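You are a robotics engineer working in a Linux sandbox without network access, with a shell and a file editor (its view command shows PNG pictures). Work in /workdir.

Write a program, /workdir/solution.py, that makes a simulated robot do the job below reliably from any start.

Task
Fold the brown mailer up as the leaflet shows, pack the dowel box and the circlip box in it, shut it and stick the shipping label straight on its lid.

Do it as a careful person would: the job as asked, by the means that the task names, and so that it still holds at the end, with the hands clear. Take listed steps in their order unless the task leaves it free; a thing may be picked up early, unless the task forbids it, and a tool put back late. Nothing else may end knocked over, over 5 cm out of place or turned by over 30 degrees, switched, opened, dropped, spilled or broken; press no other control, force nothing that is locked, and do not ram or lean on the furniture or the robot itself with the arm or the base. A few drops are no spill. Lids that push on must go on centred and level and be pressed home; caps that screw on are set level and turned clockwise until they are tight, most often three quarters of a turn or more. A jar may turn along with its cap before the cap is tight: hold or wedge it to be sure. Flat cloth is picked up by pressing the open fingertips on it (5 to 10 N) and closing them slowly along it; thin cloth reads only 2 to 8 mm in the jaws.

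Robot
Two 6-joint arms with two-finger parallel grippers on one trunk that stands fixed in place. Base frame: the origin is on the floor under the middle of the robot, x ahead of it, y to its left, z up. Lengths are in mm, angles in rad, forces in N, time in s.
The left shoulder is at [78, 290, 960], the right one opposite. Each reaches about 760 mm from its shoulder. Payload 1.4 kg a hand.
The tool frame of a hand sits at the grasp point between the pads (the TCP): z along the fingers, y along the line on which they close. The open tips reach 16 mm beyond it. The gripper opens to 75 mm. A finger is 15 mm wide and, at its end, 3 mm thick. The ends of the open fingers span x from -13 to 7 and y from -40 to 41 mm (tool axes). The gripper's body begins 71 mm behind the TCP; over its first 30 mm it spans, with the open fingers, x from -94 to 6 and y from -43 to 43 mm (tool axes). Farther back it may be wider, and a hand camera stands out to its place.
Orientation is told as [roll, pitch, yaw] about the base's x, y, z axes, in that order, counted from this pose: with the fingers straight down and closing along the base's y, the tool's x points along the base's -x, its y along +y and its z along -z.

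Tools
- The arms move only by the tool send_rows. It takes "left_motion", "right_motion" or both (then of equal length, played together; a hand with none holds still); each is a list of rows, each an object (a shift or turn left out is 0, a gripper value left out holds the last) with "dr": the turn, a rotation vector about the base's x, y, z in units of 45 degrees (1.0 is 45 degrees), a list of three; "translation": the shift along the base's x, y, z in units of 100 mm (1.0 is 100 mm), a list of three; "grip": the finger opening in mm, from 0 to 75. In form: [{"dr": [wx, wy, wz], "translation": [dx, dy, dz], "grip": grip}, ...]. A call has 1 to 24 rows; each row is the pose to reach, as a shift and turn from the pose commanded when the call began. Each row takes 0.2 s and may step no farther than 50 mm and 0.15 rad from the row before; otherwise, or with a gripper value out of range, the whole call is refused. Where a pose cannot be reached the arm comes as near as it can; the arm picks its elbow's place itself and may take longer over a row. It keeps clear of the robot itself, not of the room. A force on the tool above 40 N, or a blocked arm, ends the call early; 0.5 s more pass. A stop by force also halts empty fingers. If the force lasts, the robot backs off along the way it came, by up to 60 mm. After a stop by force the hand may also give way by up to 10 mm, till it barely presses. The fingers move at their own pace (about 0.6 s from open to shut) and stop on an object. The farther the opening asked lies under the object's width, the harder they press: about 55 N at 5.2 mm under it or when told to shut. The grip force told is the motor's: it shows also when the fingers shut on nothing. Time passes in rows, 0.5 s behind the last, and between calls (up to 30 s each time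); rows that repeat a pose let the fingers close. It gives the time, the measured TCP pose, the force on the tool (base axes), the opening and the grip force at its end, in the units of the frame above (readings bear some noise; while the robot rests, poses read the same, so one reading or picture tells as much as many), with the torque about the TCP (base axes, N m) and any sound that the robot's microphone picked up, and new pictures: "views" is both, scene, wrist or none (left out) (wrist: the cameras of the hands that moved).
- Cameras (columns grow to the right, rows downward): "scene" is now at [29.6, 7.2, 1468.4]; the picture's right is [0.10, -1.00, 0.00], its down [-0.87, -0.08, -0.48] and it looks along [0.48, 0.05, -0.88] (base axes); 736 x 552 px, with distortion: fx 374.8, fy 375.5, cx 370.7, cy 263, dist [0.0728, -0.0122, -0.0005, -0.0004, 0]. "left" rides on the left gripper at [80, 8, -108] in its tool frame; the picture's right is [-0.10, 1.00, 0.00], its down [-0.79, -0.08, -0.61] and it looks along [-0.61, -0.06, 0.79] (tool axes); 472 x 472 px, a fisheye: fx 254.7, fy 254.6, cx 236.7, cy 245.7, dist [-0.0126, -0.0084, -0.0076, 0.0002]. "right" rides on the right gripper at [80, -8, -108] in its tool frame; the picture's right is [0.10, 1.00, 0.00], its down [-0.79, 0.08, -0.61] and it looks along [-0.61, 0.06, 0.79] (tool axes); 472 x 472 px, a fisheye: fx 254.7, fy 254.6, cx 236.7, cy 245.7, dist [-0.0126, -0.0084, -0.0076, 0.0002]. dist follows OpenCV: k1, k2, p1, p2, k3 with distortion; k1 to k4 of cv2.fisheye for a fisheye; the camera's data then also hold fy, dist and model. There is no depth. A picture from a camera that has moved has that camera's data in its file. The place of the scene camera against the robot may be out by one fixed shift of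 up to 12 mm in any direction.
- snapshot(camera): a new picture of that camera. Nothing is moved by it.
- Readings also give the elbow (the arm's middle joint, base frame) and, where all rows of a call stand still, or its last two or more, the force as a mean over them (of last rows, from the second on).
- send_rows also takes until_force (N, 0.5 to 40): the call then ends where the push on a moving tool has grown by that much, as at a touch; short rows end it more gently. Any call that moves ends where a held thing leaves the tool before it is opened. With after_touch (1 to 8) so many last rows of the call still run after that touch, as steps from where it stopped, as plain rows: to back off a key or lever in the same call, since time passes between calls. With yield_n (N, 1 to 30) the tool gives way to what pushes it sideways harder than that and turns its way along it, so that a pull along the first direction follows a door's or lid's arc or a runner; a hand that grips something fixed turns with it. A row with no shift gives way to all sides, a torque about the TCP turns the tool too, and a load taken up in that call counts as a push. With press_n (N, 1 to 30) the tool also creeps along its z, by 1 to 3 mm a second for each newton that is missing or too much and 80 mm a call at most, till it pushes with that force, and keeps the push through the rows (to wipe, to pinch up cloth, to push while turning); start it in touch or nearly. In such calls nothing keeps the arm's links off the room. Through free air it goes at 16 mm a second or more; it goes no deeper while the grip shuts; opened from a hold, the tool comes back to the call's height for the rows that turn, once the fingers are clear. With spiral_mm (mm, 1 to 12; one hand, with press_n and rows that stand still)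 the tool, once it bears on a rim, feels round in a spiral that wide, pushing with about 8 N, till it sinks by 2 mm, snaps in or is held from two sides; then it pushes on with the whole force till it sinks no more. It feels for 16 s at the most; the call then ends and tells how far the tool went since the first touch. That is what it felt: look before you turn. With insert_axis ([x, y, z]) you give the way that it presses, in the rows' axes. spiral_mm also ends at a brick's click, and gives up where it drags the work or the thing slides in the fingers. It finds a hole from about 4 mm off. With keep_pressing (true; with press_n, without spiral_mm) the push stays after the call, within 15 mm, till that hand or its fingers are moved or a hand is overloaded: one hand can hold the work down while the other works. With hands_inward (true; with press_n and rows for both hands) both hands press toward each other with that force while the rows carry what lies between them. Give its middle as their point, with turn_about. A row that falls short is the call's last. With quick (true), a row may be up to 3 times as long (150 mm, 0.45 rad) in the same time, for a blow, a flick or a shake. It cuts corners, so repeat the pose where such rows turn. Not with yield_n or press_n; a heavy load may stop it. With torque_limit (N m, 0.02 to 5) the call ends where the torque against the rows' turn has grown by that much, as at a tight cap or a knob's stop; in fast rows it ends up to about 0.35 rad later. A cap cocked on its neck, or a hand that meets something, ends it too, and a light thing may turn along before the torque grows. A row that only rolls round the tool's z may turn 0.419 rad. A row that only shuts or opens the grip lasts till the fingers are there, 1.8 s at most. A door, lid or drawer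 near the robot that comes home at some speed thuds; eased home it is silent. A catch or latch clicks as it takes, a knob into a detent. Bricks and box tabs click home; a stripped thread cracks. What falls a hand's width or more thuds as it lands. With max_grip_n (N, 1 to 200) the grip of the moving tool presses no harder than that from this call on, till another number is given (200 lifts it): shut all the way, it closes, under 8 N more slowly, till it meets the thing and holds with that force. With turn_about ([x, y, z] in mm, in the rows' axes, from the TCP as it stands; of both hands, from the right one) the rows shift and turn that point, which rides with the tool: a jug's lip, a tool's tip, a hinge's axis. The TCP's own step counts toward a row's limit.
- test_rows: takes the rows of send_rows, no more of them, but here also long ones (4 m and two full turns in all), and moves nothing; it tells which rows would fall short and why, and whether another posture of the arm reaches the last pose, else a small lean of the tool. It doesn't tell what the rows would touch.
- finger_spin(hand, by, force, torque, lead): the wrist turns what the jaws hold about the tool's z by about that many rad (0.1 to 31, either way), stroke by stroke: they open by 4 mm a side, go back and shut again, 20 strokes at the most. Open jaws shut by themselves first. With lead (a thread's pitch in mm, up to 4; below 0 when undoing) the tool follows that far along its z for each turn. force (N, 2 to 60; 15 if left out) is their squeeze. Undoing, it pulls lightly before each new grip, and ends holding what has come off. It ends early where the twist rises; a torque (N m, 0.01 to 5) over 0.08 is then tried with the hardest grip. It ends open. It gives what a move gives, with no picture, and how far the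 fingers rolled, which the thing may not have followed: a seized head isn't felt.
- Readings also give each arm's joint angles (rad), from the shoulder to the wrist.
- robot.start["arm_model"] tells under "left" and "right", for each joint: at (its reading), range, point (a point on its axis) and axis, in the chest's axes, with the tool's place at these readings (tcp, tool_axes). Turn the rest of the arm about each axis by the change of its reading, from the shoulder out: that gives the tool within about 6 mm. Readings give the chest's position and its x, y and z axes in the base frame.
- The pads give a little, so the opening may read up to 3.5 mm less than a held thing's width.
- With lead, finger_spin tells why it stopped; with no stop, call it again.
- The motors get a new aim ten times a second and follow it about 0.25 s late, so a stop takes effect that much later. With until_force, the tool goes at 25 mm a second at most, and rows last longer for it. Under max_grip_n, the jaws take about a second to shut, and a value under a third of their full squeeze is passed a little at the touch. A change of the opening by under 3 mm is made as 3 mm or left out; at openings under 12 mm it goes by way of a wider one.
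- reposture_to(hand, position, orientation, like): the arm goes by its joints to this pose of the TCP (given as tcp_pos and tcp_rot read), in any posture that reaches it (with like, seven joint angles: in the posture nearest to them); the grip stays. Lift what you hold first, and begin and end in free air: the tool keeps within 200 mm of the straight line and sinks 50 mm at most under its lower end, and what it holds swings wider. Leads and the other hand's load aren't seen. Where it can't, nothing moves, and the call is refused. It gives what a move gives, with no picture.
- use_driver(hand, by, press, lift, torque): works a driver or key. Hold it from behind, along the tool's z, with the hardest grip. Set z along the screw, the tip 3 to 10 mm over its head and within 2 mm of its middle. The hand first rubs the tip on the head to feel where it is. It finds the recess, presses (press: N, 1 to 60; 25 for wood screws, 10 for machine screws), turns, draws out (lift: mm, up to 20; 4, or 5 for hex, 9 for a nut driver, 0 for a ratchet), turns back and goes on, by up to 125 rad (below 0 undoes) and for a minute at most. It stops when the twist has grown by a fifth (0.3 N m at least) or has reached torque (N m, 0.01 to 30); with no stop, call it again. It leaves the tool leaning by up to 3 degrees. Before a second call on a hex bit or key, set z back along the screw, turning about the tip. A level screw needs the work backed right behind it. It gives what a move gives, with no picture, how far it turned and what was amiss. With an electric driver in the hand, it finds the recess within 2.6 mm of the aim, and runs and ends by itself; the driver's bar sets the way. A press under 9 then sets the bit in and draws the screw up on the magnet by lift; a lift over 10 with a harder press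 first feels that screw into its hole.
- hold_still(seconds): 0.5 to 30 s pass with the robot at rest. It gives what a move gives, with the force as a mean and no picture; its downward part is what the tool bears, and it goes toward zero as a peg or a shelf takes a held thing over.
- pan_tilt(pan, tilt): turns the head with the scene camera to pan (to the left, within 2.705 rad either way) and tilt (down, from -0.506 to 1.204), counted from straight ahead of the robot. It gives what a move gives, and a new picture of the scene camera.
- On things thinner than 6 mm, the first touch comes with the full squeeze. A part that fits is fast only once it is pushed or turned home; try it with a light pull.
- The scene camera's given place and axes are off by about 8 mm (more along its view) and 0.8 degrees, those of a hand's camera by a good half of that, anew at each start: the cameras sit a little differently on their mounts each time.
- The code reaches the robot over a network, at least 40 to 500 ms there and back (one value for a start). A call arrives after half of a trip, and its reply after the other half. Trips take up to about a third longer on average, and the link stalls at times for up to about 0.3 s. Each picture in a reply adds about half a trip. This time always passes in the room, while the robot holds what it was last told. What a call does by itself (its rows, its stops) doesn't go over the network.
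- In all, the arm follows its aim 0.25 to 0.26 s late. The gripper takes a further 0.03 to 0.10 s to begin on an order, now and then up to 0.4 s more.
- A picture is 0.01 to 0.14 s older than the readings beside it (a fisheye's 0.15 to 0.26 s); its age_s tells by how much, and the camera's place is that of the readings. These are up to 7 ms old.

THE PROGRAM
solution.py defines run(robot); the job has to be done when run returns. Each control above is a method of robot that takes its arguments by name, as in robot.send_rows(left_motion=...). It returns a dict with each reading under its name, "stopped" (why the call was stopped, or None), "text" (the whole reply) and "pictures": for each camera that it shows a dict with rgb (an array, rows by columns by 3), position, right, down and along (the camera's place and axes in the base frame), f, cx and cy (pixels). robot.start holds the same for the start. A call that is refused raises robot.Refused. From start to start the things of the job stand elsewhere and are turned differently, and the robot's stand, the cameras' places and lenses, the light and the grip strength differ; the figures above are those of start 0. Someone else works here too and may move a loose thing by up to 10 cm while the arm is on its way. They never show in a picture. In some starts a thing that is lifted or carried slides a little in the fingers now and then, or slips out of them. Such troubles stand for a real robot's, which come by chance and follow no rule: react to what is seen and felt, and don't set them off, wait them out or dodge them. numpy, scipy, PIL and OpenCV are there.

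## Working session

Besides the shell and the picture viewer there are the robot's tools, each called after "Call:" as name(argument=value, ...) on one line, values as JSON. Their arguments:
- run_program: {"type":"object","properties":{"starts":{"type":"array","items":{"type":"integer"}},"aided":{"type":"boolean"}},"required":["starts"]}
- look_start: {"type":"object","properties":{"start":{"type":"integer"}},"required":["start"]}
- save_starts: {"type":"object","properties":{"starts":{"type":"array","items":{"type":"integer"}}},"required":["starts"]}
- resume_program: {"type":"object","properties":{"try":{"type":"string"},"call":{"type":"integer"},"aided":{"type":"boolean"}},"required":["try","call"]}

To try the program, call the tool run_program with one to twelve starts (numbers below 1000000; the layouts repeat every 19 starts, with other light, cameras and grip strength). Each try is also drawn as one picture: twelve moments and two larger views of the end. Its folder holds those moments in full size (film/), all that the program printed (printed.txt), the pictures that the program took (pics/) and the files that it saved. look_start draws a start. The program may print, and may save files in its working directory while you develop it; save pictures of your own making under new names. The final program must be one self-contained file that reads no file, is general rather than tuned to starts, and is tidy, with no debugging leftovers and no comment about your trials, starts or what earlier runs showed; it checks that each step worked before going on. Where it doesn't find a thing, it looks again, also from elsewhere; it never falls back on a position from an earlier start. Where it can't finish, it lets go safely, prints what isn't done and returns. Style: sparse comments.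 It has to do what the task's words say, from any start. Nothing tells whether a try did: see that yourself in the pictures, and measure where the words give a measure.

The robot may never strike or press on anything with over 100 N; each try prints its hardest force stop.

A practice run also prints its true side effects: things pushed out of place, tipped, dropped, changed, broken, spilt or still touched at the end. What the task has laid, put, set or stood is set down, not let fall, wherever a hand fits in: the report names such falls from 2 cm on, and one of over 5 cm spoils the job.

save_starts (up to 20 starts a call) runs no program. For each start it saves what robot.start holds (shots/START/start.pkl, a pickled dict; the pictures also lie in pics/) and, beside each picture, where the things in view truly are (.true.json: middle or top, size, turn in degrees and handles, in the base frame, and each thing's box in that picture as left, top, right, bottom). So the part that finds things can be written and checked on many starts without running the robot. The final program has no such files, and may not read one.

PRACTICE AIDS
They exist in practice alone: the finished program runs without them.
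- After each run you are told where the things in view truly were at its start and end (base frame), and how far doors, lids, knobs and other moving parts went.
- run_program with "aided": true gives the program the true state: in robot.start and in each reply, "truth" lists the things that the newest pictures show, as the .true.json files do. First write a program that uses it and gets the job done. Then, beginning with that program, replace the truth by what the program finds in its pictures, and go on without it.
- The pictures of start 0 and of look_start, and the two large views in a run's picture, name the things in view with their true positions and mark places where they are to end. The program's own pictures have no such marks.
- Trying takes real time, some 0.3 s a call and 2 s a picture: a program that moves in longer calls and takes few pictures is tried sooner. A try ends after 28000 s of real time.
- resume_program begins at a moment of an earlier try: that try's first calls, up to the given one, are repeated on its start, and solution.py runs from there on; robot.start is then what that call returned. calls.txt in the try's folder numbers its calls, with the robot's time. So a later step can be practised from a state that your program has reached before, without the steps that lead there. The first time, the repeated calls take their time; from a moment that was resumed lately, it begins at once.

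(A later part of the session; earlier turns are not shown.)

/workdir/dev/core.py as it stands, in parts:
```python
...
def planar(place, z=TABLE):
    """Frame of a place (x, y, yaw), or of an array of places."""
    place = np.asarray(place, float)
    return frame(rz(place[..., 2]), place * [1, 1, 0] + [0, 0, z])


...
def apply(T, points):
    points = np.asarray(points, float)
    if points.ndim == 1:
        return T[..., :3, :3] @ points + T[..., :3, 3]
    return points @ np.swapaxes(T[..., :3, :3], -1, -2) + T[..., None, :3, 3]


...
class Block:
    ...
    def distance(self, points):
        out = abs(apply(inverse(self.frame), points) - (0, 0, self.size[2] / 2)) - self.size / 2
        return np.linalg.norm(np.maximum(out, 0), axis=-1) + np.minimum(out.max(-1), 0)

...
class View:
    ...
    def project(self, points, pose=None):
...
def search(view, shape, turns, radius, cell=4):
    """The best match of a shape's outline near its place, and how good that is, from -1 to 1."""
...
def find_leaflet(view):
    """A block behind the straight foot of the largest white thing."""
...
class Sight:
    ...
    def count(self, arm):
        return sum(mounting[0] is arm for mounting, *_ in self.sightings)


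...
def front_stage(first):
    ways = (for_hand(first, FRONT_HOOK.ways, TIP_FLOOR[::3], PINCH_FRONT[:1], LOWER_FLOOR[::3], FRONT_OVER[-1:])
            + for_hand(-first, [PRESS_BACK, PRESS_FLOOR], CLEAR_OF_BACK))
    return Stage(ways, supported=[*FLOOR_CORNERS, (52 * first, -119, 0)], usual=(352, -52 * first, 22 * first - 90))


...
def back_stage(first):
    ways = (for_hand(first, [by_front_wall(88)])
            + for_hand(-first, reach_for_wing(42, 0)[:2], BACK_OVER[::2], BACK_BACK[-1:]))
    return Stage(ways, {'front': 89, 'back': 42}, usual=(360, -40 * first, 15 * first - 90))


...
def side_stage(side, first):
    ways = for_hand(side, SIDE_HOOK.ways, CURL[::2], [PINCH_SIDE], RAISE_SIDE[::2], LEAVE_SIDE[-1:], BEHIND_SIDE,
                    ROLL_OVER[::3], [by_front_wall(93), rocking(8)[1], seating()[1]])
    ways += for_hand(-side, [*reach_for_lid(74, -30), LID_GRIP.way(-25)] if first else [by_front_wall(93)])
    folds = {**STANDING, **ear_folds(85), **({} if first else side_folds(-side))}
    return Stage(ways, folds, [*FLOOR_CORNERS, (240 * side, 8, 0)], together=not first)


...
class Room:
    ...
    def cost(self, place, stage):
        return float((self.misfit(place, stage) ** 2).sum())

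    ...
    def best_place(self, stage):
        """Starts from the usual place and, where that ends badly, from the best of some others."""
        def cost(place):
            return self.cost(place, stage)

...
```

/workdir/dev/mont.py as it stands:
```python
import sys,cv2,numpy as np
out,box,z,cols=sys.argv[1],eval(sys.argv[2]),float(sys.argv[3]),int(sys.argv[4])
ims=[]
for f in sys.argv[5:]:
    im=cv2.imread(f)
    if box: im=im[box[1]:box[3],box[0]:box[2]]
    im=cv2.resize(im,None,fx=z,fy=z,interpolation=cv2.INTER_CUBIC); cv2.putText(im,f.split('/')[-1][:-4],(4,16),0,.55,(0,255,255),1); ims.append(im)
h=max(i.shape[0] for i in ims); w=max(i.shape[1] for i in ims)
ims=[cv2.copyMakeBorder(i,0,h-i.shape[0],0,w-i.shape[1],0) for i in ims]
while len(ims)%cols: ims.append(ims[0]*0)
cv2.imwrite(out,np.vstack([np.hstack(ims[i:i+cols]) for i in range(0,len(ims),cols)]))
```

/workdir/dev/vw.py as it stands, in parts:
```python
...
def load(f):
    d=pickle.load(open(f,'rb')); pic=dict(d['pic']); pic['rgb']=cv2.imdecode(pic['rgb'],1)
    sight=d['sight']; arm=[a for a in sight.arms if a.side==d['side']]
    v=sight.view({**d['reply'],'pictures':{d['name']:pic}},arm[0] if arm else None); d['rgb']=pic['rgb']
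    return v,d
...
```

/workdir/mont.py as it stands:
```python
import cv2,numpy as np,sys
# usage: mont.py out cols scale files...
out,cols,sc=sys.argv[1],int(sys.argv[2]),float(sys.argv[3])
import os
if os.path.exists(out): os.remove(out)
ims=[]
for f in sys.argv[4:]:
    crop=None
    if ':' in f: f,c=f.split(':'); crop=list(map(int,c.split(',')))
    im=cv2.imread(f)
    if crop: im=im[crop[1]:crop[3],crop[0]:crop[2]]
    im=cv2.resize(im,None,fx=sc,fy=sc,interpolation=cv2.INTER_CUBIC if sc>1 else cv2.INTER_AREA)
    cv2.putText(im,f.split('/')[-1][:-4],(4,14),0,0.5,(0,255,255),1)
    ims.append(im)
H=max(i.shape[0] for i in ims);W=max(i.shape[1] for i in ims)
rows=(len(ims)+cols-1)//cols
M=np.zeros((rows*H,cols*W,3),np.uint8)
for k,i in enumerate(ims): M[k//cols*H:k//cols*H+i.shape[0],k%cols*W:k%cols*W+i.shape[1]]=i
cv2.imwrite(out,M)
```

View /tmp/a.png

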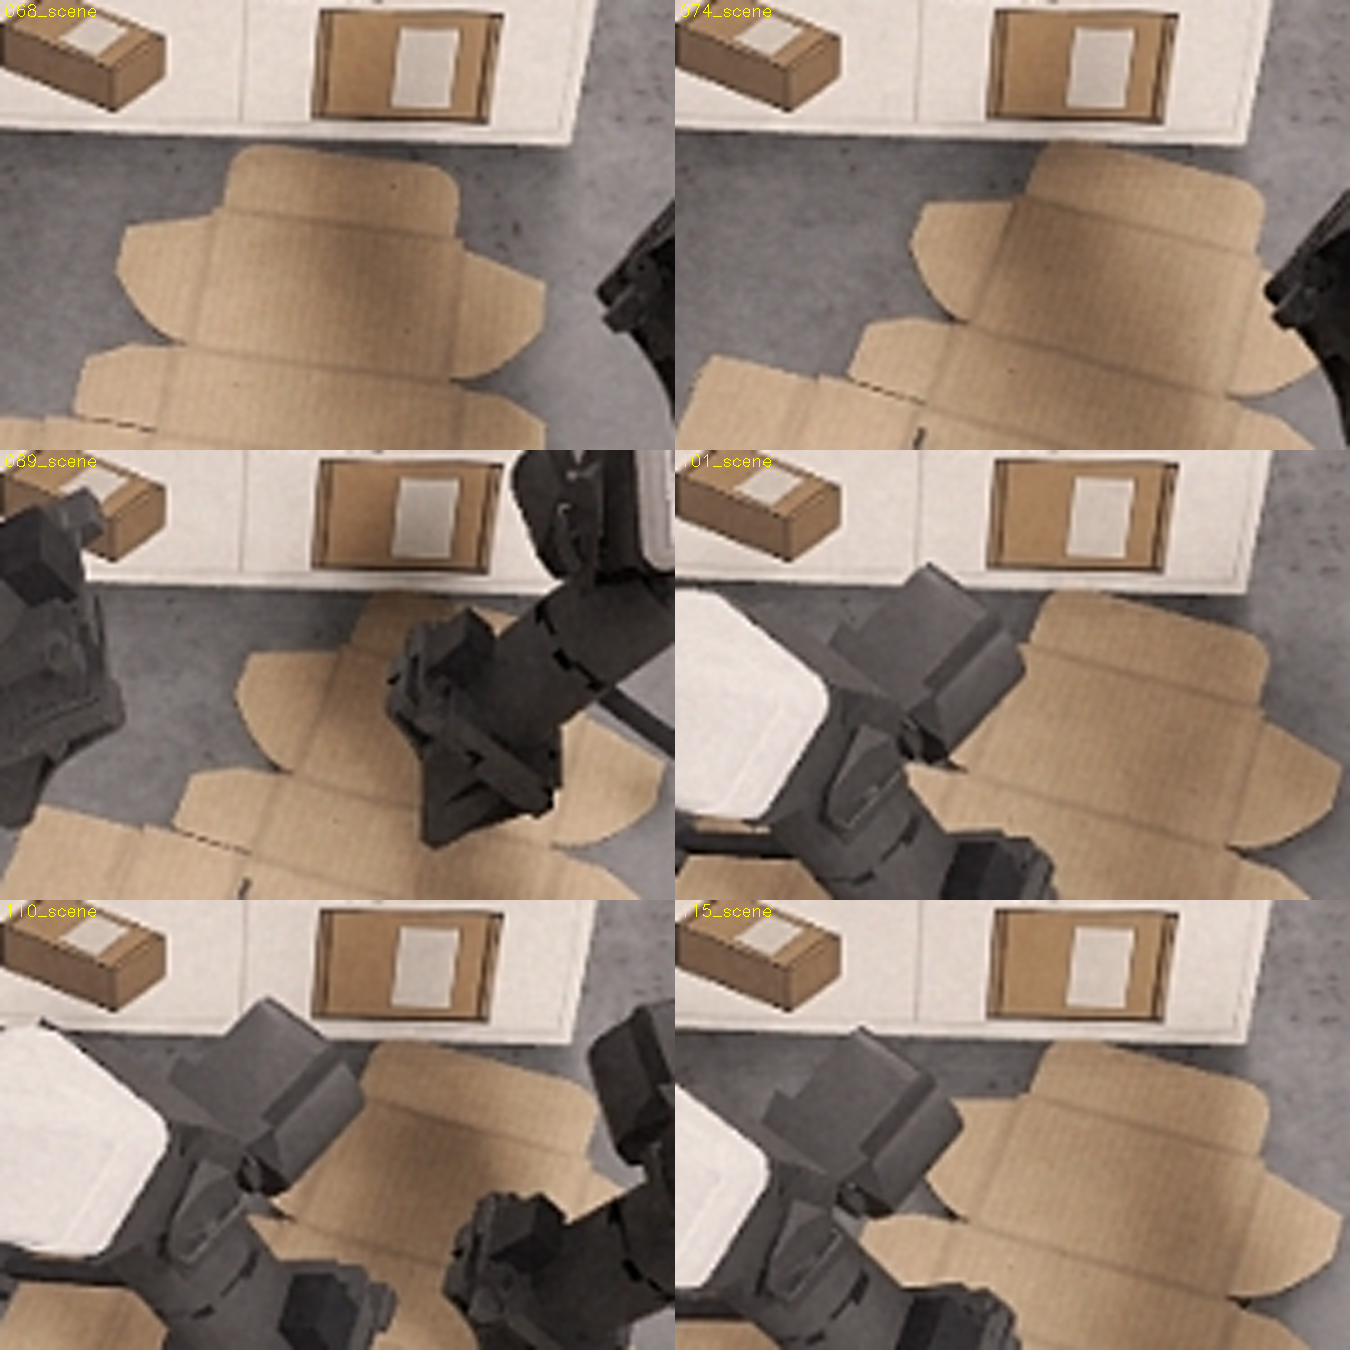

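```bash
cd /workdir && sed -n 135,204p src/h_plan.py; sed -n 228,262p src/h_plan.py; grep -n "fit card\|== " runs/109_start80/log.txt | head -24 | cut -c1-140
```

```text
    def suits(self, place, goal, stage):
        off = abs(offset(place, goal))
        return (off < (7, 7, 2.5)).all() or (off < (25, 25, 7)).all() and (
            self.cost(place, stage) < self.cost(goal, stage) + 3)

    def refined(self, place, stage):
        return least_squares(self.misfit, place, x_scale=(10, 10, 2), args=(stage,), max_nfev=25).x

    def best_place(self, stage):
        """Starts from the usual place and, where that ends badly, from the best of some others."""
        def cost(place):
            return self.cost(place, stage)

        if stage not in self.places:
            places = [self.refined(stage.usual, stage)]
            if cost(places[0]) > 10:
                others = sorted(stage.usual + cuboid((-60, -20, 20), range(-160, 81, 40), (-15, 0, 15)), key=cost)
                places += [self.refined(place, stage) for place in others[:3]]
            self.places[stage] = min(places, key=cost)
        return self.places[stage]

    def label_grasp(self, label):
        """Heading and slope of the hand that takes the label, the slope to lay it with, and the stage for that."""
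        options = []
        for heading in range(-30, 41, 10):
            def taking(slope):
                ways = [way.placed(label.frame) for way in taking_label(heading, slope)]
                return (self.strain(for_hand(LEFT, ways), [self.leaflet]) ** 2).sum() + ((slope - 26) / 5) ** 2

            take = min(range(18, 41, 2), key=taking)
            for lay in (30, 37, 44):
                stage = closing_stage(heading, lay)
                cost = taking(take) + self.cost(self.best_place(stage), stage) + (heading / 15) ** 2 + lay / 12
                options.append((cost, heading, take, lay, stage))
        return min(options, key=lambda option: option[0])[1:]

    def swept(self, stages, places):
        """Points low over the table that the mailer or a hand will pass."""
        points = []
        for stage, place in zip(stages, places):
            points += [apply(planar(place), stage.card)]
            points += [solid.reshape(-1, 3) for _, solid in self.solids(stage.placed(place))]
        points = np.vstack(points)
        return points[points[:, 2] < TABLE + 45]

    def reach_cost(self, ways, others):
        return float((self.strain(for_hand(RIGHT, ways), [self.leaflet, self.feeder, *others]) ** 2).sum() / 2)

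    def grasp_cost(self, box, grasp, others):
        return self.reach_cost([grasp.placed(box.frame).but(height * UP) for height in (0, 35, 70, 100)], others)

    def is_far(self, box):
        return np.hypot(*(box.place[:2] - self.arms[RIGHT].base[:2])) > 525

    def best_grasp(self, box, others, pitches=(PACKING_PITCH,)):
        """Its cost, the box turned to suit it, and the grasp."""
        options = product((box, box.changed(by=(0, 0, 180))), [box_grasp(box.size, pitch) for pitch in pitches])
        return min(((self.grasp_cost(*option, others), *option) for option in options), key=lambda option: option[0])

    def pull(self, box):
        """Shut fingers, leaning toward the shoulder, get behind a far box and draw it nearer."""
        toward = box.frame[:3, 3] - self.arms[RIGHT].base
        heading = np.degrees(np.arctan2(toward[1], toward[0]))
        T = planar((*box.place[:2], heading - 90))
        depth = apply(inverse(T), box.outlines()[0])[:, 1].max()
        way = Way((0, depth + 16, 5), hand(90, 0, -38), (-3, 0, 15), 0, pace=10)
        nearer = np.hypot(*toward[:2]) - 490
        return [way.but(by).placed(T) for by in (35 * UP, TCP, (0, -16 - nearer, 0), (0, -nearer, 35))]

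    def parking(self, box, grasp, others, swept):
        return places + [goal]

    def drag_stroke(self, place, end):
        """Ways for both hands that press on the blank and slide it to that place; they slip by a third."""
        def stroke(side, spot):
            middle = apply(planar(place), (0, 60, 0))
            angle, move = offset(place, end)[2], apply(planar(end), (0, 60, 0)) - middle
            points = [middle + move * t + rz(angle * t) @ (apply(planar(place), spot) - middle)
                      for t in np.linspace(0, 1.45, 5)]
            turn = rz(-90) @ hand(50 * side, -20)
            return pushing([Way(point, turn, grip=0, force=-6 * UP, pace=14) for point in points], 3)

        options = []
        for spots in permutations(DRAG_SPOTS[:8] + DRAG_SPOTS[11:], 2):
            paths = {side: stroke(side, spot) for side, spot in zip(SIDES, spots)}
            apart = min((b.point - a.point)[1] for a, b in zip(*paths.values()))
            if apart > 150:
                ways = [(side, way) for side in SIDES for way in paths[side][::4]]
                edge = min(self.inside(way.point) for _, way in ways)
                middle = np.linalg.norm(np.mean(spots, 0)[:2] - (0, 50))
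                cost = ((self.strain(ways) ** 2).sum() + max(20 - edge, 0) + (max(220 - apart, 0) / 40) ** 2
                        + (middle / 40) ** 2 + (max(abs(spot[0]) for spot in spots) > 150))
                options.append((cost, paths))
        return min(options, key=lambda option: option[0])[1]


def between(place, goal, t):
    """A place on the way to the goal, turning about the middle of the blank."""
    yaw = place[2] + offset(place, goal)[2] * t
    middle = apply(planar(place), (0, 60, 0)) * (1 - t) + apply(planar(goal), (0, 60, 0)) * t
    return vec(*(middle - rz(yaw) @ (0, 60, 0))[:2], yaw)


1:0 == 0 finding the things t=0 real=0
2:3   fit card [380. -62. -99.] share 0.72 err 25.5,-5.1,0.7  [1]
6:23 == 1 making room t=32 real=388
19:40 == 2 bringing the mailer within reach t=98 real=448
20:42   fit card [ 354.  -57. -100.] share 0.99 err 0.1,-0.0,-0.0  [1]
22:46   fit card [344. -78. -77.] share 0.96 err 1.1,-0.1,-0.2  [1]
24:50   fit card [354. -98. -59.] share 0.95 err 0.7,-0.7,-0.5  [1]
25:59 == 3 the front wall t=136 real=498
28:64   fit card [353. -98. -59.] share 0.96 err 0.3,-1.4,-0.5 bw=-0(-0) [1]
33:71   fit card [354. -98. -58.] share 0.97 err 0.6,-1.4,-0.5 bw=-0(-0) [1]
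42:81   fit card [ 354. -100.  -58.] share 0.95 err -0.4,-0.7,-0.6 bw=42(43) [1]
47:88   fit card [356. -99. -56.] share 0.90 err 0.2,-1.5,-0.2 bw=42(42) [1]
51:93   fit card [ 357. -100.  -56.] share 0.94 err 0.8,-1.6,-0.1  [1]
52:93 == 4 the back wall t=224 real=640
55:97   fit card [ 324. -154.  -70.] share 0.90 err -0.0,-1.0,-0.4  [1]
61:107   fit card [ 326. -155.  -71.] share 0.90 err 0.9,-1.6,0.0 bw=84(82) lid=-34(-30) [1]
62:107   fit card [ 326. -155.  -71.] share 0.91 err 0.9,-1.8,0.0 bw=85(82) lid=-35(-30) rbe=-14(-14) lbe=-13(-14) [1]
63:107 == 5 the ears t=263 real=739
66:111   fit card [377. -88. -79.] share 0.72 err 0.3,-0.6,0.4  [1]
70:116   fit card [376. -88. -79.] share 0.78 err 1.2,-1.0,0.3  [1]
74:123   fit card [375. -99. -82.] share 0.81 err 0.3,-0.9,-0.4 bw=74(73) lid=-28(-30) [1]
75:123   fit card [375. -99. -82.] share 0.86 err 0.3,-1.0,-0.4 lbe=69(68) bw=74(73) lid=-28(-30) [1]
78:129   fit card [375. -99. -82.] share 0.85 err 0.1,-0.5,-0.0 bw=74(73) lid=-29(-30) [1]
79:129   fit card [375. -99. -82.] share 0.86 err 0.1,-0.5,-0.0 lfe=90(88) bw=74(73) lid=-29(-30) [1]
```

```bash
cd /workdir && cat > /tmp/leafc.py <<'EOF'
import sys,glob,pickle; sys.path.insert(0,'/workdir/dev')
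import core; from core import *
np.set_printoptions(precision=0,suppress=True,linewidth=200)
seen=set()
for d in sorted(glob.glob('/workdir/runs/10[789]_*')):
    f=d+'/state03.pkl'
    try: st=pickle.load(open(f,'rb'))
    except Exception as e: continue
    job=st['job']; r=job.room; n=int(d.split('start')[1]); o=''
    for s in (job.first,-job.first):
        stage=front_stage(s); g=r.best_place(stage); card=apply(planar(g),stage.card)
        o+=f' | {s:+d} {g} cost {r.cost(g,stage):.0f} leaf {r.leaflet.distance(card).min():.0f} tot {sum(r.cost(r.best_place(x),x) for x in (front_stage(s), back_stage(s), side_stage(-s, True))):.0f}'
    card=apply(job.mailer.frame,stage.card)
    print(n%19,n,'leaf',r.leaflet.place,'front %.0f'%r.front,'now %.0f'%r.leaflet.distance(card).min(),o,flush=True)
EOF
time python /tmp/leafc.py | sort -n
```

```text
0 76 leaf [719.   1.   1.] front 204 now 20  | -1 [ 357.   47. -118.] cost 2 leaf 20 tot 4 | +1 [357. -58. -61.] cost 2 leaf 20 tot 5
0 76 leaf [719.   1.   1.] front 204 now 20  | -1 [ 357.   47. -118.] cost 2 leaf 20 tot 4 | +1 [357. -58. -61.] cost 2 leaf 20 tot 5
1 58 leaf [789. -81.  -1.] front 228 now 66  | -1 [370.  36. -98.] cost 2 leaf 67 tot 4 | +1 [365. -52. -68.] cost 0 leaf 76 tot 11
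2 78 leaf [819. -13.  -1.] front 290 now 62  | +1 [407. -52. -71.] cost 1 leaf 61 tot 2 | -1 [ 411.   44. -105.] cost 5 leaf 57 tot 6
2 78 leaf [821. -14.  -2.] front 291 now 62  | +1 [407. -52. -71.] cost 1 leaf 63 tot 2 | -1 [ 411.   44. -105.] cost 5 leaf 59 tot 6
3 79 leaf [735.  -1.  -5.] front 203 now 21  | -1 [ 364.   46. -113.] cost 0 leaf 22 tot 1 | +1 [364. -51. -67.] cost 0 leaf 22 tot 10
4 80 leaf [723. -43.  -2.] front 194 now 33  | +1 [357. -95. -59.] cost 3 leaf 30 tot 35 | -1 [ 356.  -95. -108.] cost 24 leaf 12 tot 35
5 81 leaf [887. 115.   4.] front 344 now 125  | +1 [426. -92. -69.] cost 137 leaf 122 tot 163 | -1 [ 423.  116. -114.] cost 103 leaf 119 tot 127
5 81 leaf [889.  91.   4.] front 344 now 124  | +1 [426. -93. -68.] cost 136 leaf 123 tot 163 | -1 [ 423.  115. -114.] cost 104 leaf 120 tot 127
6 82 leaf [745.  56.  -3.] front 196 now 24  | -1 [ 364.   -7. -113.] cost 1 leaf 27 tot 3 | +1 [365. -52. -68.] cost 0 leaf 28 tot 13
7 83 leaf [ 855. -133.  -12.] front 326 now 100  | +1 [422. -89. -68.] cost 37 leaf 98 tot 42 | -1 [ 424.   63. -109.] cost 43 leaf 109 tot 47
8 84 leaf [737. -48.  -3.] front 214 now 22  | -1 [ 364.  -33. -110.] cost 3 leaf 22 tot 4 | +1 [365. -52. -68.] cost 0 leaf 25 tot 8
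8 84 leaf [737. -48.  -3.] front 214 now 22  | -1 [ 364.  -34. -110.] cost 3 leaf 21 tot 4 | +1 [365. -52. -68.] cost 0 leaf 25 tot 8
9 85 leaf [825. -97.   4.] front 291 now 59  | +1 [408. -50. -72.] cost 2 leaf 60 tot 3 | -1 [ 412.   41. -104.] cost 6 leaf 51 tot 7
10 86 leaf [693. -33.  -1.] front 203 now 20  | -1 [ 346.   48. -127.] cost 7 leaf 19 tot 11 | +1 [346. -55. -54.] cost 13 leaf 18 tot 25
10 86 leaf [695. -34.   0.] front 203 now 20  | -1 [ 347.   47. -127.] cost 6 leaf 19 tot 9 | +1 [346. -57. -54.] cost 12 leaf 18 tot 24
11 68 leaf [825. -61.   1.] front 286 now 71  | -1 [ 403.   54. -109.] cost 1 leaf 70 tot 2 | +1 [408. -44. -76.] cost 3 leaf 64 tot 10
12 88 leaf [791. -52.   3.] front 239 now 81  | -1 [ 366.  -13. -111.] cost 1 leaf 75 tot 3 | +1 [365. -52. -68.] cost 0 leaf 74 tot 14
13 89 leaf [773. -52.  -3.] front 226 now 62  | -1 [ 365.   52. -112.] cost 0 leaf 62 tot 1 | +1 [365. -52. -68.] cost 0 leaf 61 tot 1
13 89 leaf [775. -53.  -2.] front 227 now 65  | -1 [ 365.   52. -112.] cost 0 leaf 63 tot 1 | +1 [365. -52. -68.] cost 0 leaf 63 tot 1
14 90 leaf [797.  25.  -1.] front 239 now 85  | -1 [ 365.   52. -112.] cost 0 leaf 83 tot 1 | +1 [365. -52. -68.] cost 0 leaf 83 tot 2
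15 72 leaf [843. -66.  -4.] front 287 now 82  | -1 [415. -43. -97.] cost 11 leaf 78 tot 14 | +1 [403. -57. -70.] cost 1 leaf 92 tot 27
16 92 leaf [847.  -3.   2.] front 297 now 82  | +1 [413. -49. -73.] cost 6 leaf 83 tot 8 | -1 [ 414.   47. -106.] cost 8 leaf 80 tot 10
17 93 leaf [719. -63.  -5.] front 186 now 19  | +1 [ 357. -119.  -63.] cost 5 leaf 18 tot 27 | -1 [359. -42. -95.] cost 22 leaf 12 tot 30
real	1m4.172s
user	1m4.137s
sys	0m0.117s
```

```bash
cd /workdir && cat src/e_sight.py; sed -n 1,60p src/d_vision.py; cat dev/vw.py
```

```text
# ---------------------------------------------------------------- calibration

SCENE_ERROR = vec(9, 9, 11, 0.012, 0.012, 0.012)
POSTURE_SCATTER = vec(0.7, 0.7, 0.7, 0.004, 0.004, 0.004)


class Sight:
    """Turns pictures into calibrated views, and learns the errors of arms and cameras from the flat blank."""

    def __init__(self, arms):
        self.arms = arms
        self.scene_error = np.zeros(6)
        self.tints = {}
        self.places = []
        self.sightings = []

    def camera_pose(self, arm, q, mount, error=None):
        if arm is None:
            return mount @ nudge(self.scene_error if error is None else error)
        error = arm.error if error is None else error
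        return arm.true_pose(q, error) @ mount @ nudge(error[9:15])

    def view(self, reply, arm=None):
        name = arm.name if arm else 'scene'
        view = View(reply['pictures'][name])
        view.mounting = ((arm, arm.joints(reply), inverse(arm.read_pose(reply)) @ view.pose) if arm
                         else (None, None, view.pose))
        view.pose = self.camera_pose(*view.mounting)
        solids = [cuboid((x, x + 80), (y, y + 95), (877, 893))
                  for x in (-80, 0, 80) for y in range(-380, 380, 95)]
        for other in self.arms:
            solids += other.solids(other.true_joints(other.joints(reply)), reply[other.name + '_finger_gap'])
        view.hide(solids)
        if name not in self.tints:
            self.tints[name] = view.tint()
        view.balance(*self.tints[name])
        return view

    def learn(self, views, blank):
        """Adds views of the blank at one place; gives the blank as then seen."""
        self.places.append(blank.place)
        for view in views:
            pose, covariance, share = fit_camera(view, blank)
            if share > 0.6:
                scatter = POSTURE_SCATTER * (1 if view.mounting[0] else 0.2)
                weight = np.linalg.inv(np.linalg.cholesky(covariance + np.diag(scatter ** 2)))
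                self.sightings.append((view.mounting, len(self.places) - 1, pose, weight))
        self.adjust()
        for view in views:
            view.pose = self.camera_pose(*view.mounting)
        return Mailer(self.places[-1])

    def adjust(self):
        spread = np.r_[SCENE_ERROR, ARM_ERROR, ARM_ERROR]
        cuts = np.cumsum([len(SCENE_ERROR), len(ARM_ERROR), len(ARM_ERROR)])

        def misfit(values):
            scene, *errors, places = np.split(values, cuts)
            parts = [values[:len(spread)] / spread]
            for mounting, place, pose, weight in self.sightings:
                error = errors[self.arms.index(mounting[0])] if mounting[0] else scene
                gap = inverse(self.camera_pose(*mounting, error)) @ planar(places.reshape(-1, 3)[place]) @ pose
                off = weight @ difference(np.eye(4), gap)
                parts.append(off / (1 + off @ off / 30) ** 0.25)
            return np.concatenate(parts)

        start = np.concatenate([self.scene_error, *[arm.error for arm in self.arms], *self.places])
        scale = np.r_[spread, [10, 10, 1] * len(self.places)]
        self.scene_error, *errors, places = np.split(least_squares(misfit, start, x_scale=scale, max_nfev=15).x, cuts)
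        for arm, error in zip(self.arms, errors):
            arm.error = error
        self.places = list(places.reshape(-1, 3))

    def count(self, arm):
        return sum(mounting[0] is arm for mounting, *_ in self.sightings)


# ---------------------------------------------------------------- pictures

class View:
    """A picture, its camera's place, and which of its pixels the robot may hide."""

    def __init__(self, picture):
        self.lens = picture
        self.rgb = cv2.GaussianBlur(np.asarray(picture['rgb'], np.float32), (0, 0), 0.7)
        u, _, v = np.linalg.svd(np.array([picture['right'], picture['down'], picture['along']], float).T)
        self.pose = frame(u @ v, picture['position'])
        self.free = np.ones(self.rgb.shape[:2], np.float32)

    def project(self, points, pose=None):
        x, y, z = np.moveaxis(apply(inverse(self.pose if pose is None else pose), points), -1, 0)
        k = self.lens['dist']
        if self.lens['model'] == 'fisheye':
            r = np.hypot(x, y) + 1e-9
            t = np.minimum(np.arctan2(r, z), 1.5)
            scale = t * np.polyval([*k[3::-1], 1], t * t) / r
            a, b = x * scale, y * scale
        else:
            a, b = x / np.maximum(z, 20), y / np.maximum(z, 20)
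            r2 = np.minimum(a * a + b * b, 2.5)
            scale = np.polyval([k[4], k[1], k[0], 1], r2)
            a, b = (a * scale + 2 * k[2] * a * b + k[3] * (r2 + 2 * a * a),
                    b * scale + k[2] * (r2 + 2 * b * b) + 2 * k[3] * a * b)
        return np.stack([self.lens['f'] * a + self.lens['cx'], self.lens['fy'] * b + self.lens['cy']], -1)

    def hide(self, solids):
        hidden = np.zeros(self.free.shape, np.uint8)
        camera = inverse(self.pose)
        for points in solids:
            points = np.vstack([points, (points + points.mean(0)) / 2, (points + np.roll(points, 1, 0)) / 2])
            points = points[apply(camera, points)[:, 2] > 25]
            if len(points) > 2:
                cv2.fillConvexPoly(hidden, cv2.convexHull(self.project(points).astype(np.int32)), 1)
        if self.lens['model'] == 'fisheye':
            rows, columns = np.indices(hidden.shape)
            hidden[np.hypot(columns - self.lens['cx'], rows - self.lens['cy']) > 1.04 * self.lens['f']] = 1
        self.free = 1.0 - cv2.dilate(hidden, np.ones((5, 5), np.uint8)).astype(np.float32)

    def tint(self):
        """Colour of the table top, and how much redder the card shows in this camera."""
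        uv = self.project(cuboid(range(280, 600, 8), range(-280, 280, 8), [TABLE]))
        colours = np.stack([sample(cv2.blur(self.rgb[..., c], (5, 5)), uv) for c in range(3)], -1)
        colours = colours[(sample(self.free, uv) > 0.99) & (colours.min(1) > 35)]
        if len(colours) < 50:
            raise Unfinished('the table is not in view')
        redness = np.log((colours[:, 0] + 6) / (colours[:, 2] + 6))
        low, high = np.percentile(redness, (15, 92))
        return np.median(colours[abs(redness - low) < 0.04], 0), max(high - low, 0.2)

    def balance(self, grey, redness):
        """Rates each pixel, from 0 to 1, as card, paper, green or blue print."""
        rgb = self.rgb * (grey.mean() / grey).astype(np.float32)
        red, green, blue = np.moveaxis(np.log(rgb + 6), -1, 0)
        self.light, self.redness = rgb.mean(-1), red - blue
        card = np.clip(2.5 * self.redness / redness - 0.75, 0, 1)
        self.colours = {'green': np.clip((green - np.maximum(red, blue - 0.03)) / 0.1 - 0.4, 0, 1),
                        'blue': np.clip(np.minimum(blue - red, 2 * (blue - green))
import sys; sys.path.insert(0,'/workdir/dev')
import pickle,glob,numpy as np,cv2,copy
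from core import *
np.set_printoptions(precision=1,suppress=True,linewidth=200)
NAMES={'front':'fw','back':'bw','lid':'lid','tuck':'tf'}
for s,c in((1,'r'),(-1,'l')): NAMES.update({('outer',s):c+'ow',('top',s):c+'wt',('inner',s):c+'iw',('front ear',s):c+'fe',('back ear',s):c+'be',('wing',s):c+'lw'})
def load(f):
    d=pickle.load(open(f,'rb')); pic=dict(d['pic']); pic['rgb']=cv2.imdecode(pic['rgb'],1)
    sight=d['sight']; arm=[a for a in sight.arms if a.side==d['side']]
    v=sight.view({**d['reply'],'pictures':{d['name']:pic}},arm[0] if arm else None); d['rgb']=pic['rgb']
    return v,d
def draw(v,d,shapes=(),zoom=1,crop=None):
    im=cv2.resize(d['rgb'][...,::-1].copy(),None,fx=zoom,fy=zoom,interpolation=cv2.INTER_CUBIC)
    for sh in shapes:
        for o in sh.outlines(1): cv2.polylines(im,[np.round(((v.project(o)+.5)*zoom-.5)*8).astype(np.int32)],True,(0,0,255),1,cv2.LINE_AA,3)
    if crop: x0,y0,x1,y1=[int(c*zoom) for c in crop]; im=im[y0:y1,x0:x1]
    return im
if __name__=='__main__':
    # vw.py out zoom file[:x0,y0,x1,y1][+] ...
    ims=[]
    for a in sys.argv[3:]:
        plus=a.endswith('+'); a=a.rstrip('+'); f,*c=a.split(':'); v,d=load(glob.glob('/workdir/runs/'+f+'*')[0])
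        ims.append(draw(v,d,[d['mailer']] if plus else [],float(sys.argv[2]),list(map(int,c[0].split(','))) if c else None))
    h=max(i.shape[0] for i in ims); cv2.imwrite(sys.argv[1],np.hstack([np.pad(i,((0,h-i.shape[0]),(0,4),(0,0))) for i in ims]))
```

```bash
cd /workdir && ls runs/109_start80/v0*s.pkl | head; cat > /tmp/lv.py <<'EOF'
import sys; sys.path.insert(0,'/workdir/dev')
from vw import *
ims=[]
for run in ('109_start80','109_start93','109_start86','109_start76'):
    job=pickle.load(open(f'runs/{run}/state03.pkl','rb'))['job']
    f=sorted(glob.glob(f'runs/{run}/v0*s.pkl'))[1]
    v,d=load(f); print(f,job.room.leaflet.place,job.room.leaflet.size, find_leaflet(v).place)
    z=5; im=cv2.resize(d['rgb'][...,::-1].copy(),None,fx=z,fy=z,interpolation=cv2.INTER_CUBIC)
    L=job.room.leaflet; P=apply(planar(L.place),[(-75,-L.size[1]/2,0),(-75,L.size[1]/2,0)])
    uv=v.project(P); cv2.polylines(im,[np.round(((uv+.5)*z-.5)*8).astype(np.int32)],False,(0,0,255),1,cv2.LINE_AA,3)
    c=uv.mean(0).astype(int); ims.append(im[(c[1]-25)*z:(c[1]+25)*z,(c[0]-110)*z:(c[0]+110)*z])
cv2.imwrite('/tmp/a.png',np.vstack(ims))
EOF
python /tmp/lv.py
```

```text
runs/109_start80/v003s.pkl
runs/109_start80/v025s.pkl
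runs/109_start80/v039s.pkl
runs/109_start80/v040s.pkl
runs/109_start80/v042s.pkl
runs/109_start80/v046s.pkl
runs/109_start80/v050s.pkl
runs/109_start80/v051s.pkl
runs/109_start80/v064s.pkl
runs/109_start80/v071s.pkl
runs/109_start80/v025s.pkl [722.9 -42.9  -2.2] [ 150.   416.3 1090. ] [722.9 -42.9  -2.2]
runs/109_start93/v025s.pkl [718.7 -63.2  -5.5] [ 150.   417.9 1090. ] [718.8 -65.8  -4.4]
runs/109_start86/v025s.pkl [693.  -32.7  -0.6] [ 150.  416. 1090.] [693.  -32.7  -0.6]
runs/109_start76/v025s.pkl [719.    1.4   1.1] [ 150.   416.1 1090. ] [719.    1.4   1.1]
```

View /tmp/a.png

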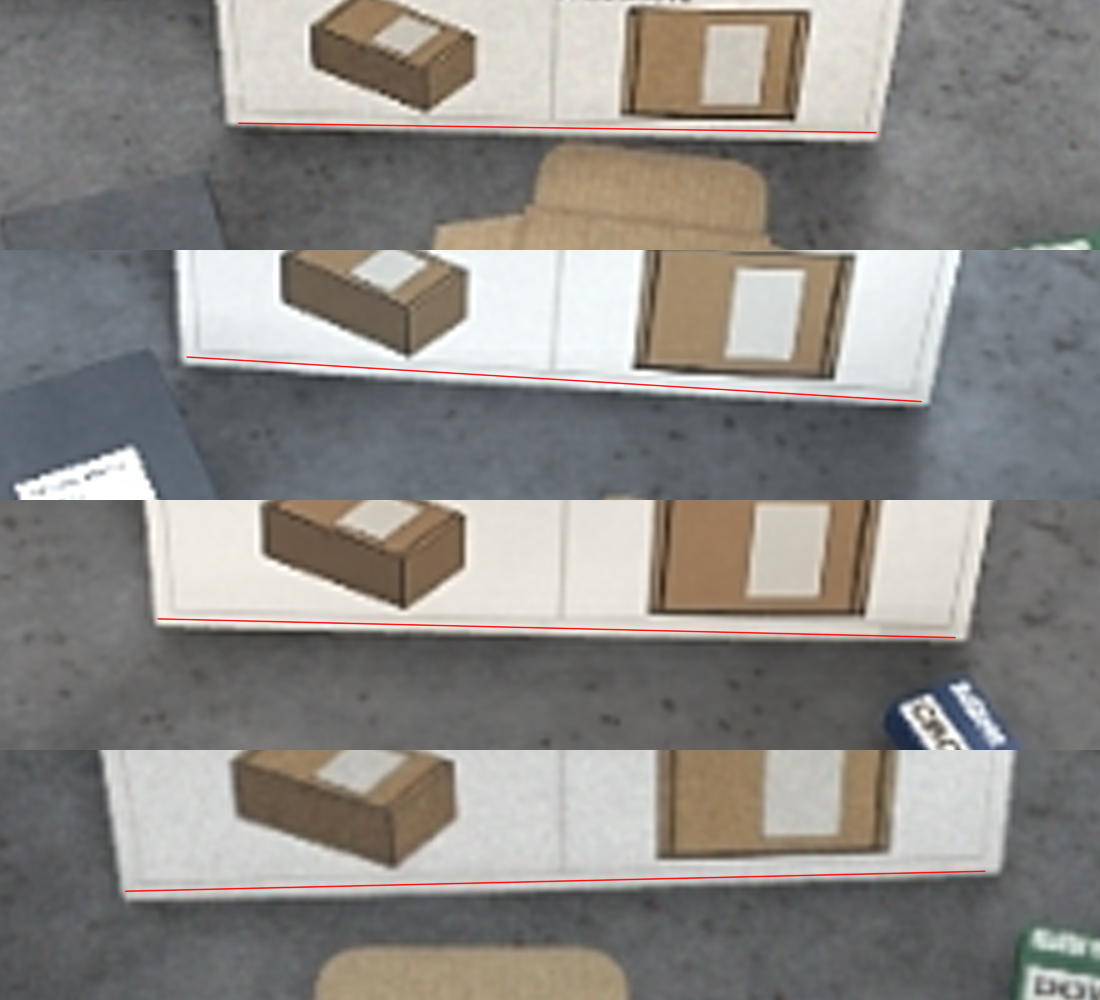

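```bash
cd /workdir && P=runs/112_start119/pics; ls $P/*scene.png | tr '\n' ' ' | sed 's#runs/112_start119/pics/##g'; python dev/mont.py /tmp/a.png "(230,130,560,360)" 1.15 4 $(ls $P/*scene.png | sed -n '3,$p' | awk 'NR<=4 || NR%2==0' | head -20)
```

```text
000_scene.png 002_scene.png 003_scene.png 030_scene.png 036_scene.png 037_scene.png 040_scene.png 045_scene.png 050_scene.png 051_scene.png 067_scene.png 074_scene.png 082_scene.png 095_scene.png 103_scene.png 108_scene.png 112_scene.png 124_scene.png 128_scene.png 136_scene.png 143_scene.png 150_scene.png 156_scene.png 162_scene.png 166_scene.png 171_scene.png 180_scene.png 187_scene.png 194_scene.png 201_scene.png 208_scene.png 
```

View /tmp/a.png

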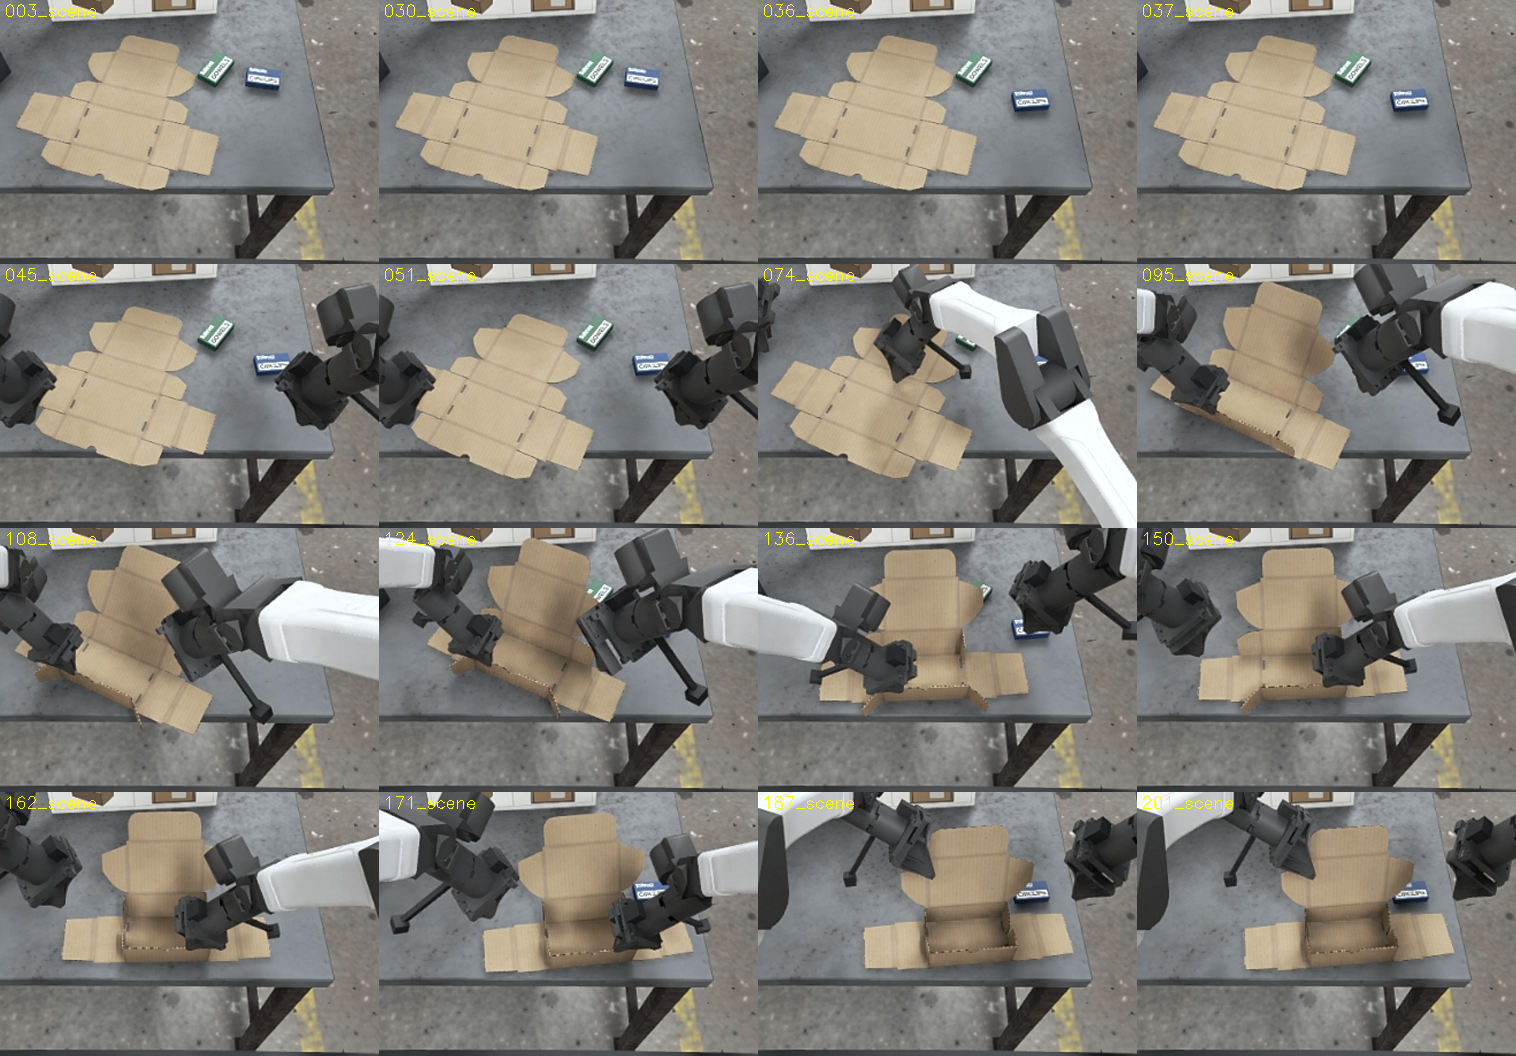

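```bash
cd /workdir && sed -n '148,190p' runs/112_start119/calls.txt | awk '{printf "%s:%s%s ", $1,$2,($4=="send_rows"?"":"("$4")")}'; echo; P=runs/112_start119/pics; python dev/mont.py /tmp/a.png "(330,170,560,330)" 2.2 3 $P/171_scene.png $P/180_scene.png $P/187_scene.png $P/194_scene.png $P/201_scene.png $P/208_scene.png; sed -n '/^SIDE_HOOK/,/^def by_inner/p' src/g_paths.py; grep -n "raise_side" runs/109_start81/log.txt | cut -c1-190 | head -20; ls runs/112_start119/film
```

```text
148:362.8 149:363.0(snapshot) 150:365.3 151:368.4 152:370.1 153:372.2 154:375.3 155:377.8 156:379.9 157:381.8 158:382.0(snapshot) 159:386.3 160:388.1 161:390.8 162:392.9 163:394.8 164:398.3 165:398.4(snapshot) 166:402.9 167:404.9 168:407.6 169:409.6 170:411.3 171:414.8 172:415.0(snapshot) 173:419.3 174:421.2 175:423.9 176:426.2 177:428.1 178:431.6 179:431.8(snapshot) 180:436.2 181:438.1 182:440.9 183:443.0 184:445.0 185:448.5 186:448.6(snapshot) 187:450.6 188:452.9 189:454.9 190:457.0 
SIDE_HOOK = Hook(vec(88, 8, 0), aside, 127.5, 0, -1, 36, 8.5, 6)
CURL = [Way((x, -10, z), banked(bank), pad(36, -1), force=(-f, 0, f / 5), pace=10)
        for x, z, bank, f in ((209, 13, 22, 5), (205, 17, 30, 4), (198, 22, 35, 3), (188, 27, 35, 3), (178, 30, 35, 3))]


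def by_inner_wall(outer, inner, grip=None, force=0, depth=22, pace=12):
95:154 first_side/raise_side/hook L[-222.    8.    0.] lag[-0.  1. -1.] f[-0.  1.  5.] g36.5 M419,83,-98 
96:155 first_side/raise_side/hook L[-214.    8.   19.] lag[-1.  1. -4.] f[-6.  1. -1.] g36.9 M417,87,-98 liw=6 lwt=6
97:156 first_side/raise_side/hook L[-214.    8.   19.] lag[-4. -2. -3.] f[-8.  0.  0.] g36.9 M417,87,-98 
98:157 first_side/raise_side L[-178.  -10.   30.] lag[-5.  3.  1.] f[-4. -0.  1.] g36.5 M417,87,-98 liw=24 lwt=24
99:158 first_side/raise_side/pinch L[-172.  -10.   38.] lag[-2.  2.  1.] f[ 1.  0. -0.] g1.9 M417,87,-98 liw=20 low=13
100:159 first_side/raise_side L[-83. -10.  91.] lag[-3.  2.  3.] f[-4.  1.  0.] g2.3 M416,87,-97 liw=-0 lwt=6 low=90 bw=89 lbe=90 lid=-24
101:160 first_side/raise_side L[-195.  -10.  128.] lag[ 2. -0.  1.] f[ 0. -1.  0.] g61.9 M416,87,-97 liw=7 lwt=9 low=44
125:189 second_side/raise_side/hook R[223.   8.   0.] lag[ 1. -1.  0.] f[-0. -0.  8.] g36.1 M411,-6,-94 
126:190 second_side/raise_side/hook R[214.   8.  19.] lag[-2. -2. -6.] f[ 6.  1. -0.] g36.5 M411,-6,-94 rwt=3 row=3
127:191 second_side/raise_side/hook R[214.   8.  19.] lag[-0. -4. -5.] f[ 4.  1. -1.] g36.5 M411,-6,-94 riw=3
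128:192 second_side/raise_side R[178. -10.  30.] lag[19. -2. -9.] f[ 7. -1.  2.] g36.5 M412,-5,-94 riw=16 rwt=15 row=-0
129:193 second_side/raise_side/pinch R[172. -10.  38.] lag[ 4.  0. -2.] f[ 1. -0.  1.] g1.9 M412,-5,-94 riw=32 rwt=22
130:194 second_side/raise_side R[ 83. -10.  91.] lag[12.  1. 13.] f[3. 1. 7.] g2.3 M412,-5,-94 riw=12 rwt=11 row=76
131:195 second_side/raise_side R[ 83. -10. 103.] lag[-0.  3.  3.] f[3. 1. 2.] g2.3 M412,-5,-94 riw=4 rwt=4 row=89
132:196 second_side/raise_side R[195. -10. 128.] lag[ 2.  2. -3.] f[-1. -1.  1.] g61.9 M413,-5,-94 riw=14 rwt=9
00_0s.png
01_27s.png
02_82s.png
03_103s.png
04_136s.png
05_158s.png
06_215s.png
07_259s.png
08_302s.png
09_382s.png
10_415s.png
11_457s.png
```

View /tmp/a.png

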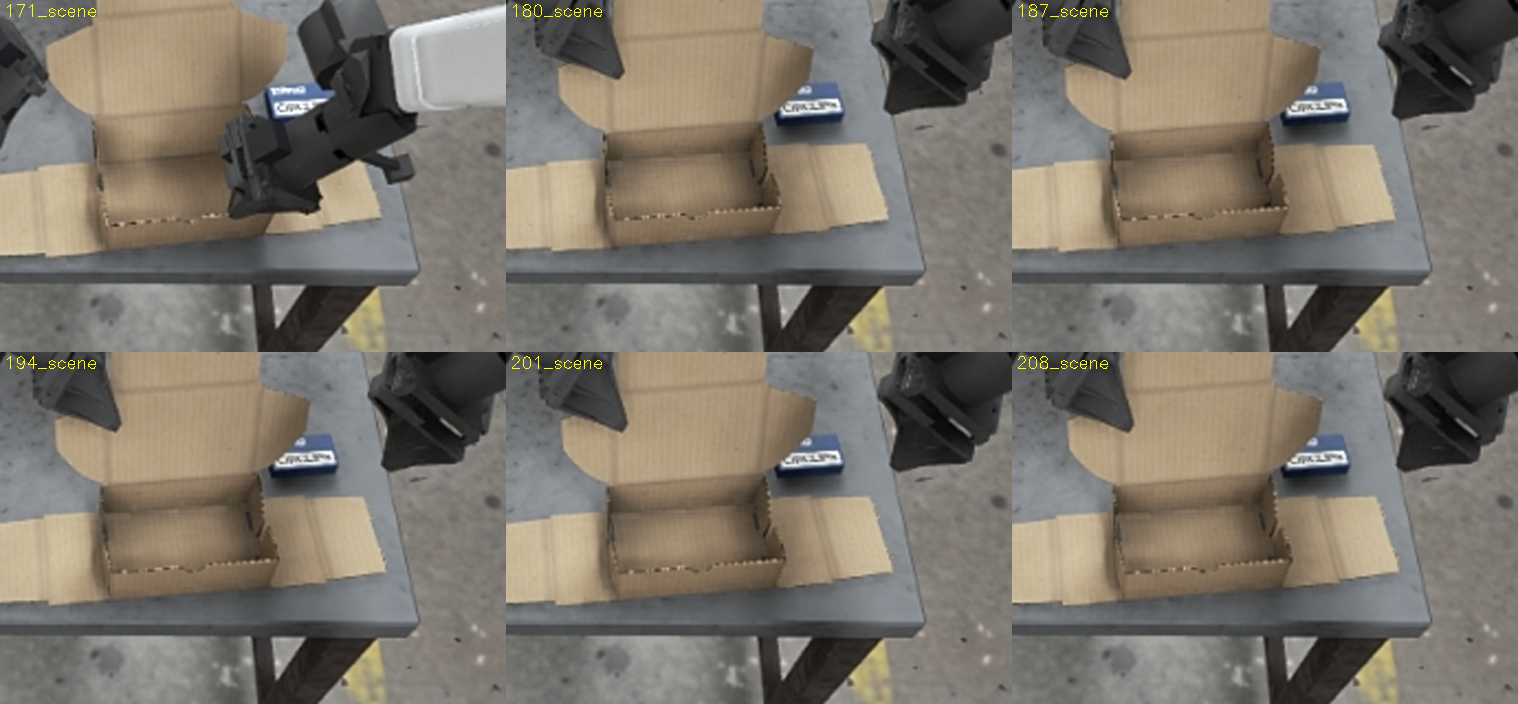

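```bash
cd /workdir && cat > /tmp/hooks.py <<'EOF'
import glob,re,sys
for d in sorted(glob.glob('runs/10[6789]_*')+glob.glob('runs/11[3-9]_*')+glob.glob('runs/12*')):
    try: L=open(d+'/log.txt').read().split('\n')
    except: continue
    for st in ('first_side','second_side'):
        H=[l for l in L if st+'/raise_side/hook' in l or st+'/raise_side/pinch' in l]
        o=''
        for l in H:
            m=re.search(r'(hook|pinch) ([LR])\[ *(-?\d+)\. +(-?\d+)\. +(-?\d+)\.\] lag\[ *(-?\d+)\. +(-?\d+)\. +(-?\d+)\.\] f\[ *(-?\d+)\. +(-?\d+)\. +(-?\d+)\.\] g([\d.]+) (M\S+)?',l)
            s=1 if m[2]=='R' else -1
            if m[1]=='pinch': o+=f' g{m[12]}'
            elif int(m[5])<5: o+=f' | {m[2]} {m[13]} land {s*int(m[6])},{m[8]} f{m[11]}'
            elif int(m[5])<25: o+=f' >{s*int(m[6])},{m[8]}'
        if o and (len(sys.argv)>1 or o.count('|')>1): print(d[5:],st[0],o)
EOF
python /tmp/hooks.py; echo; python /tmp/hooks.py a | grep " f  | R" | head -30
```

```text
106_start57 f  | R M380,0,-81 land -1,-2 f6 >-3,-2 >0,-1 g2.1
106_start58 f  | R M396,-68,-86 land -2,-1 f6 >-2,-3 >1,-1 g2.0
106_start60 f  | R M387,-25,-83 land -1,-1 f7 >-1,-3 >1,-1 g2.2
106_start68 f  | R M381,-25,-84 land 0,-1 f5 >-2,-2 >1,-1 g1.9
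106_start70 f  | R M388,-19,-84 land -1,-0 f6 >-3,-3 >-1,-1 g2.1
106_start72 f  | R M383,-18,-82 land -1,-1 f6 >-4,-4 >-1,0 g1.9
106_start75 f  | R M387,-16,-84 land 0,-1 f6 >-5,-2 >-2,-2 g2.1
108_start58 f  | R M395,-71,-86 land 0,-1 f5 >-2,-2 >1,-2 g2.0
108_start68 f  | R M382,-23,-84 land -1,-1 f5 >-2,-1 >-1,-0 g1.9
108_start72 f  | R M390,-54,-84 land -1,-1 f6 >-1,-3 >2,-1 g1.9
108_start76 f  | R M378,-1,-81 land -2,-0 f6 >-3,-2 >0,-1 g2.0
108_start79 f  | R M383,-26,-83 land -2,-0 f7 >-1,-2 >2,-0 g2.1
108_start82 f  | R M381,-25,-83 land -2,-0 f4 >1,-1 >3,-0 g2.2
108_start84 f  | R M390,-64,-85 land 1,-1 f6 >-2,-3 >-1,-1 g2.1
108_start86 f  | R M372,15,-83 land -1,-0 f6 >-4,-2 >-2,0 g2.2
108_start88 f  | R M386,-30,-84 land 1,0 f6 >-2,-1 >0,-1 g2.1
108_start89 f  | R M387,-17,-84 land -1,-0 f5 >-5,-2 >-3,-1 g2.2
109_start76 f  | R M378,-1,-81 land -1,-1 f7 >-3,-2 >-1,-1 g2.0
109_start84 f  | R M388,-65,-84 land -1,-1 f6 >-4,-3 >-1,-1 g2.1
109_start86 f  | R M370,17,-83 land -1,-0 f6 >-3,-2 >-2,1 g2.2
109_start89 f  | R M390,-17,-84 land 0,0 f6 >-4,-3 >-2,-1 g2.2
109_start90 f  | R M384,-26,-82 land 0,-1 f6 >-4,-2 >-1,0 g2.1
```

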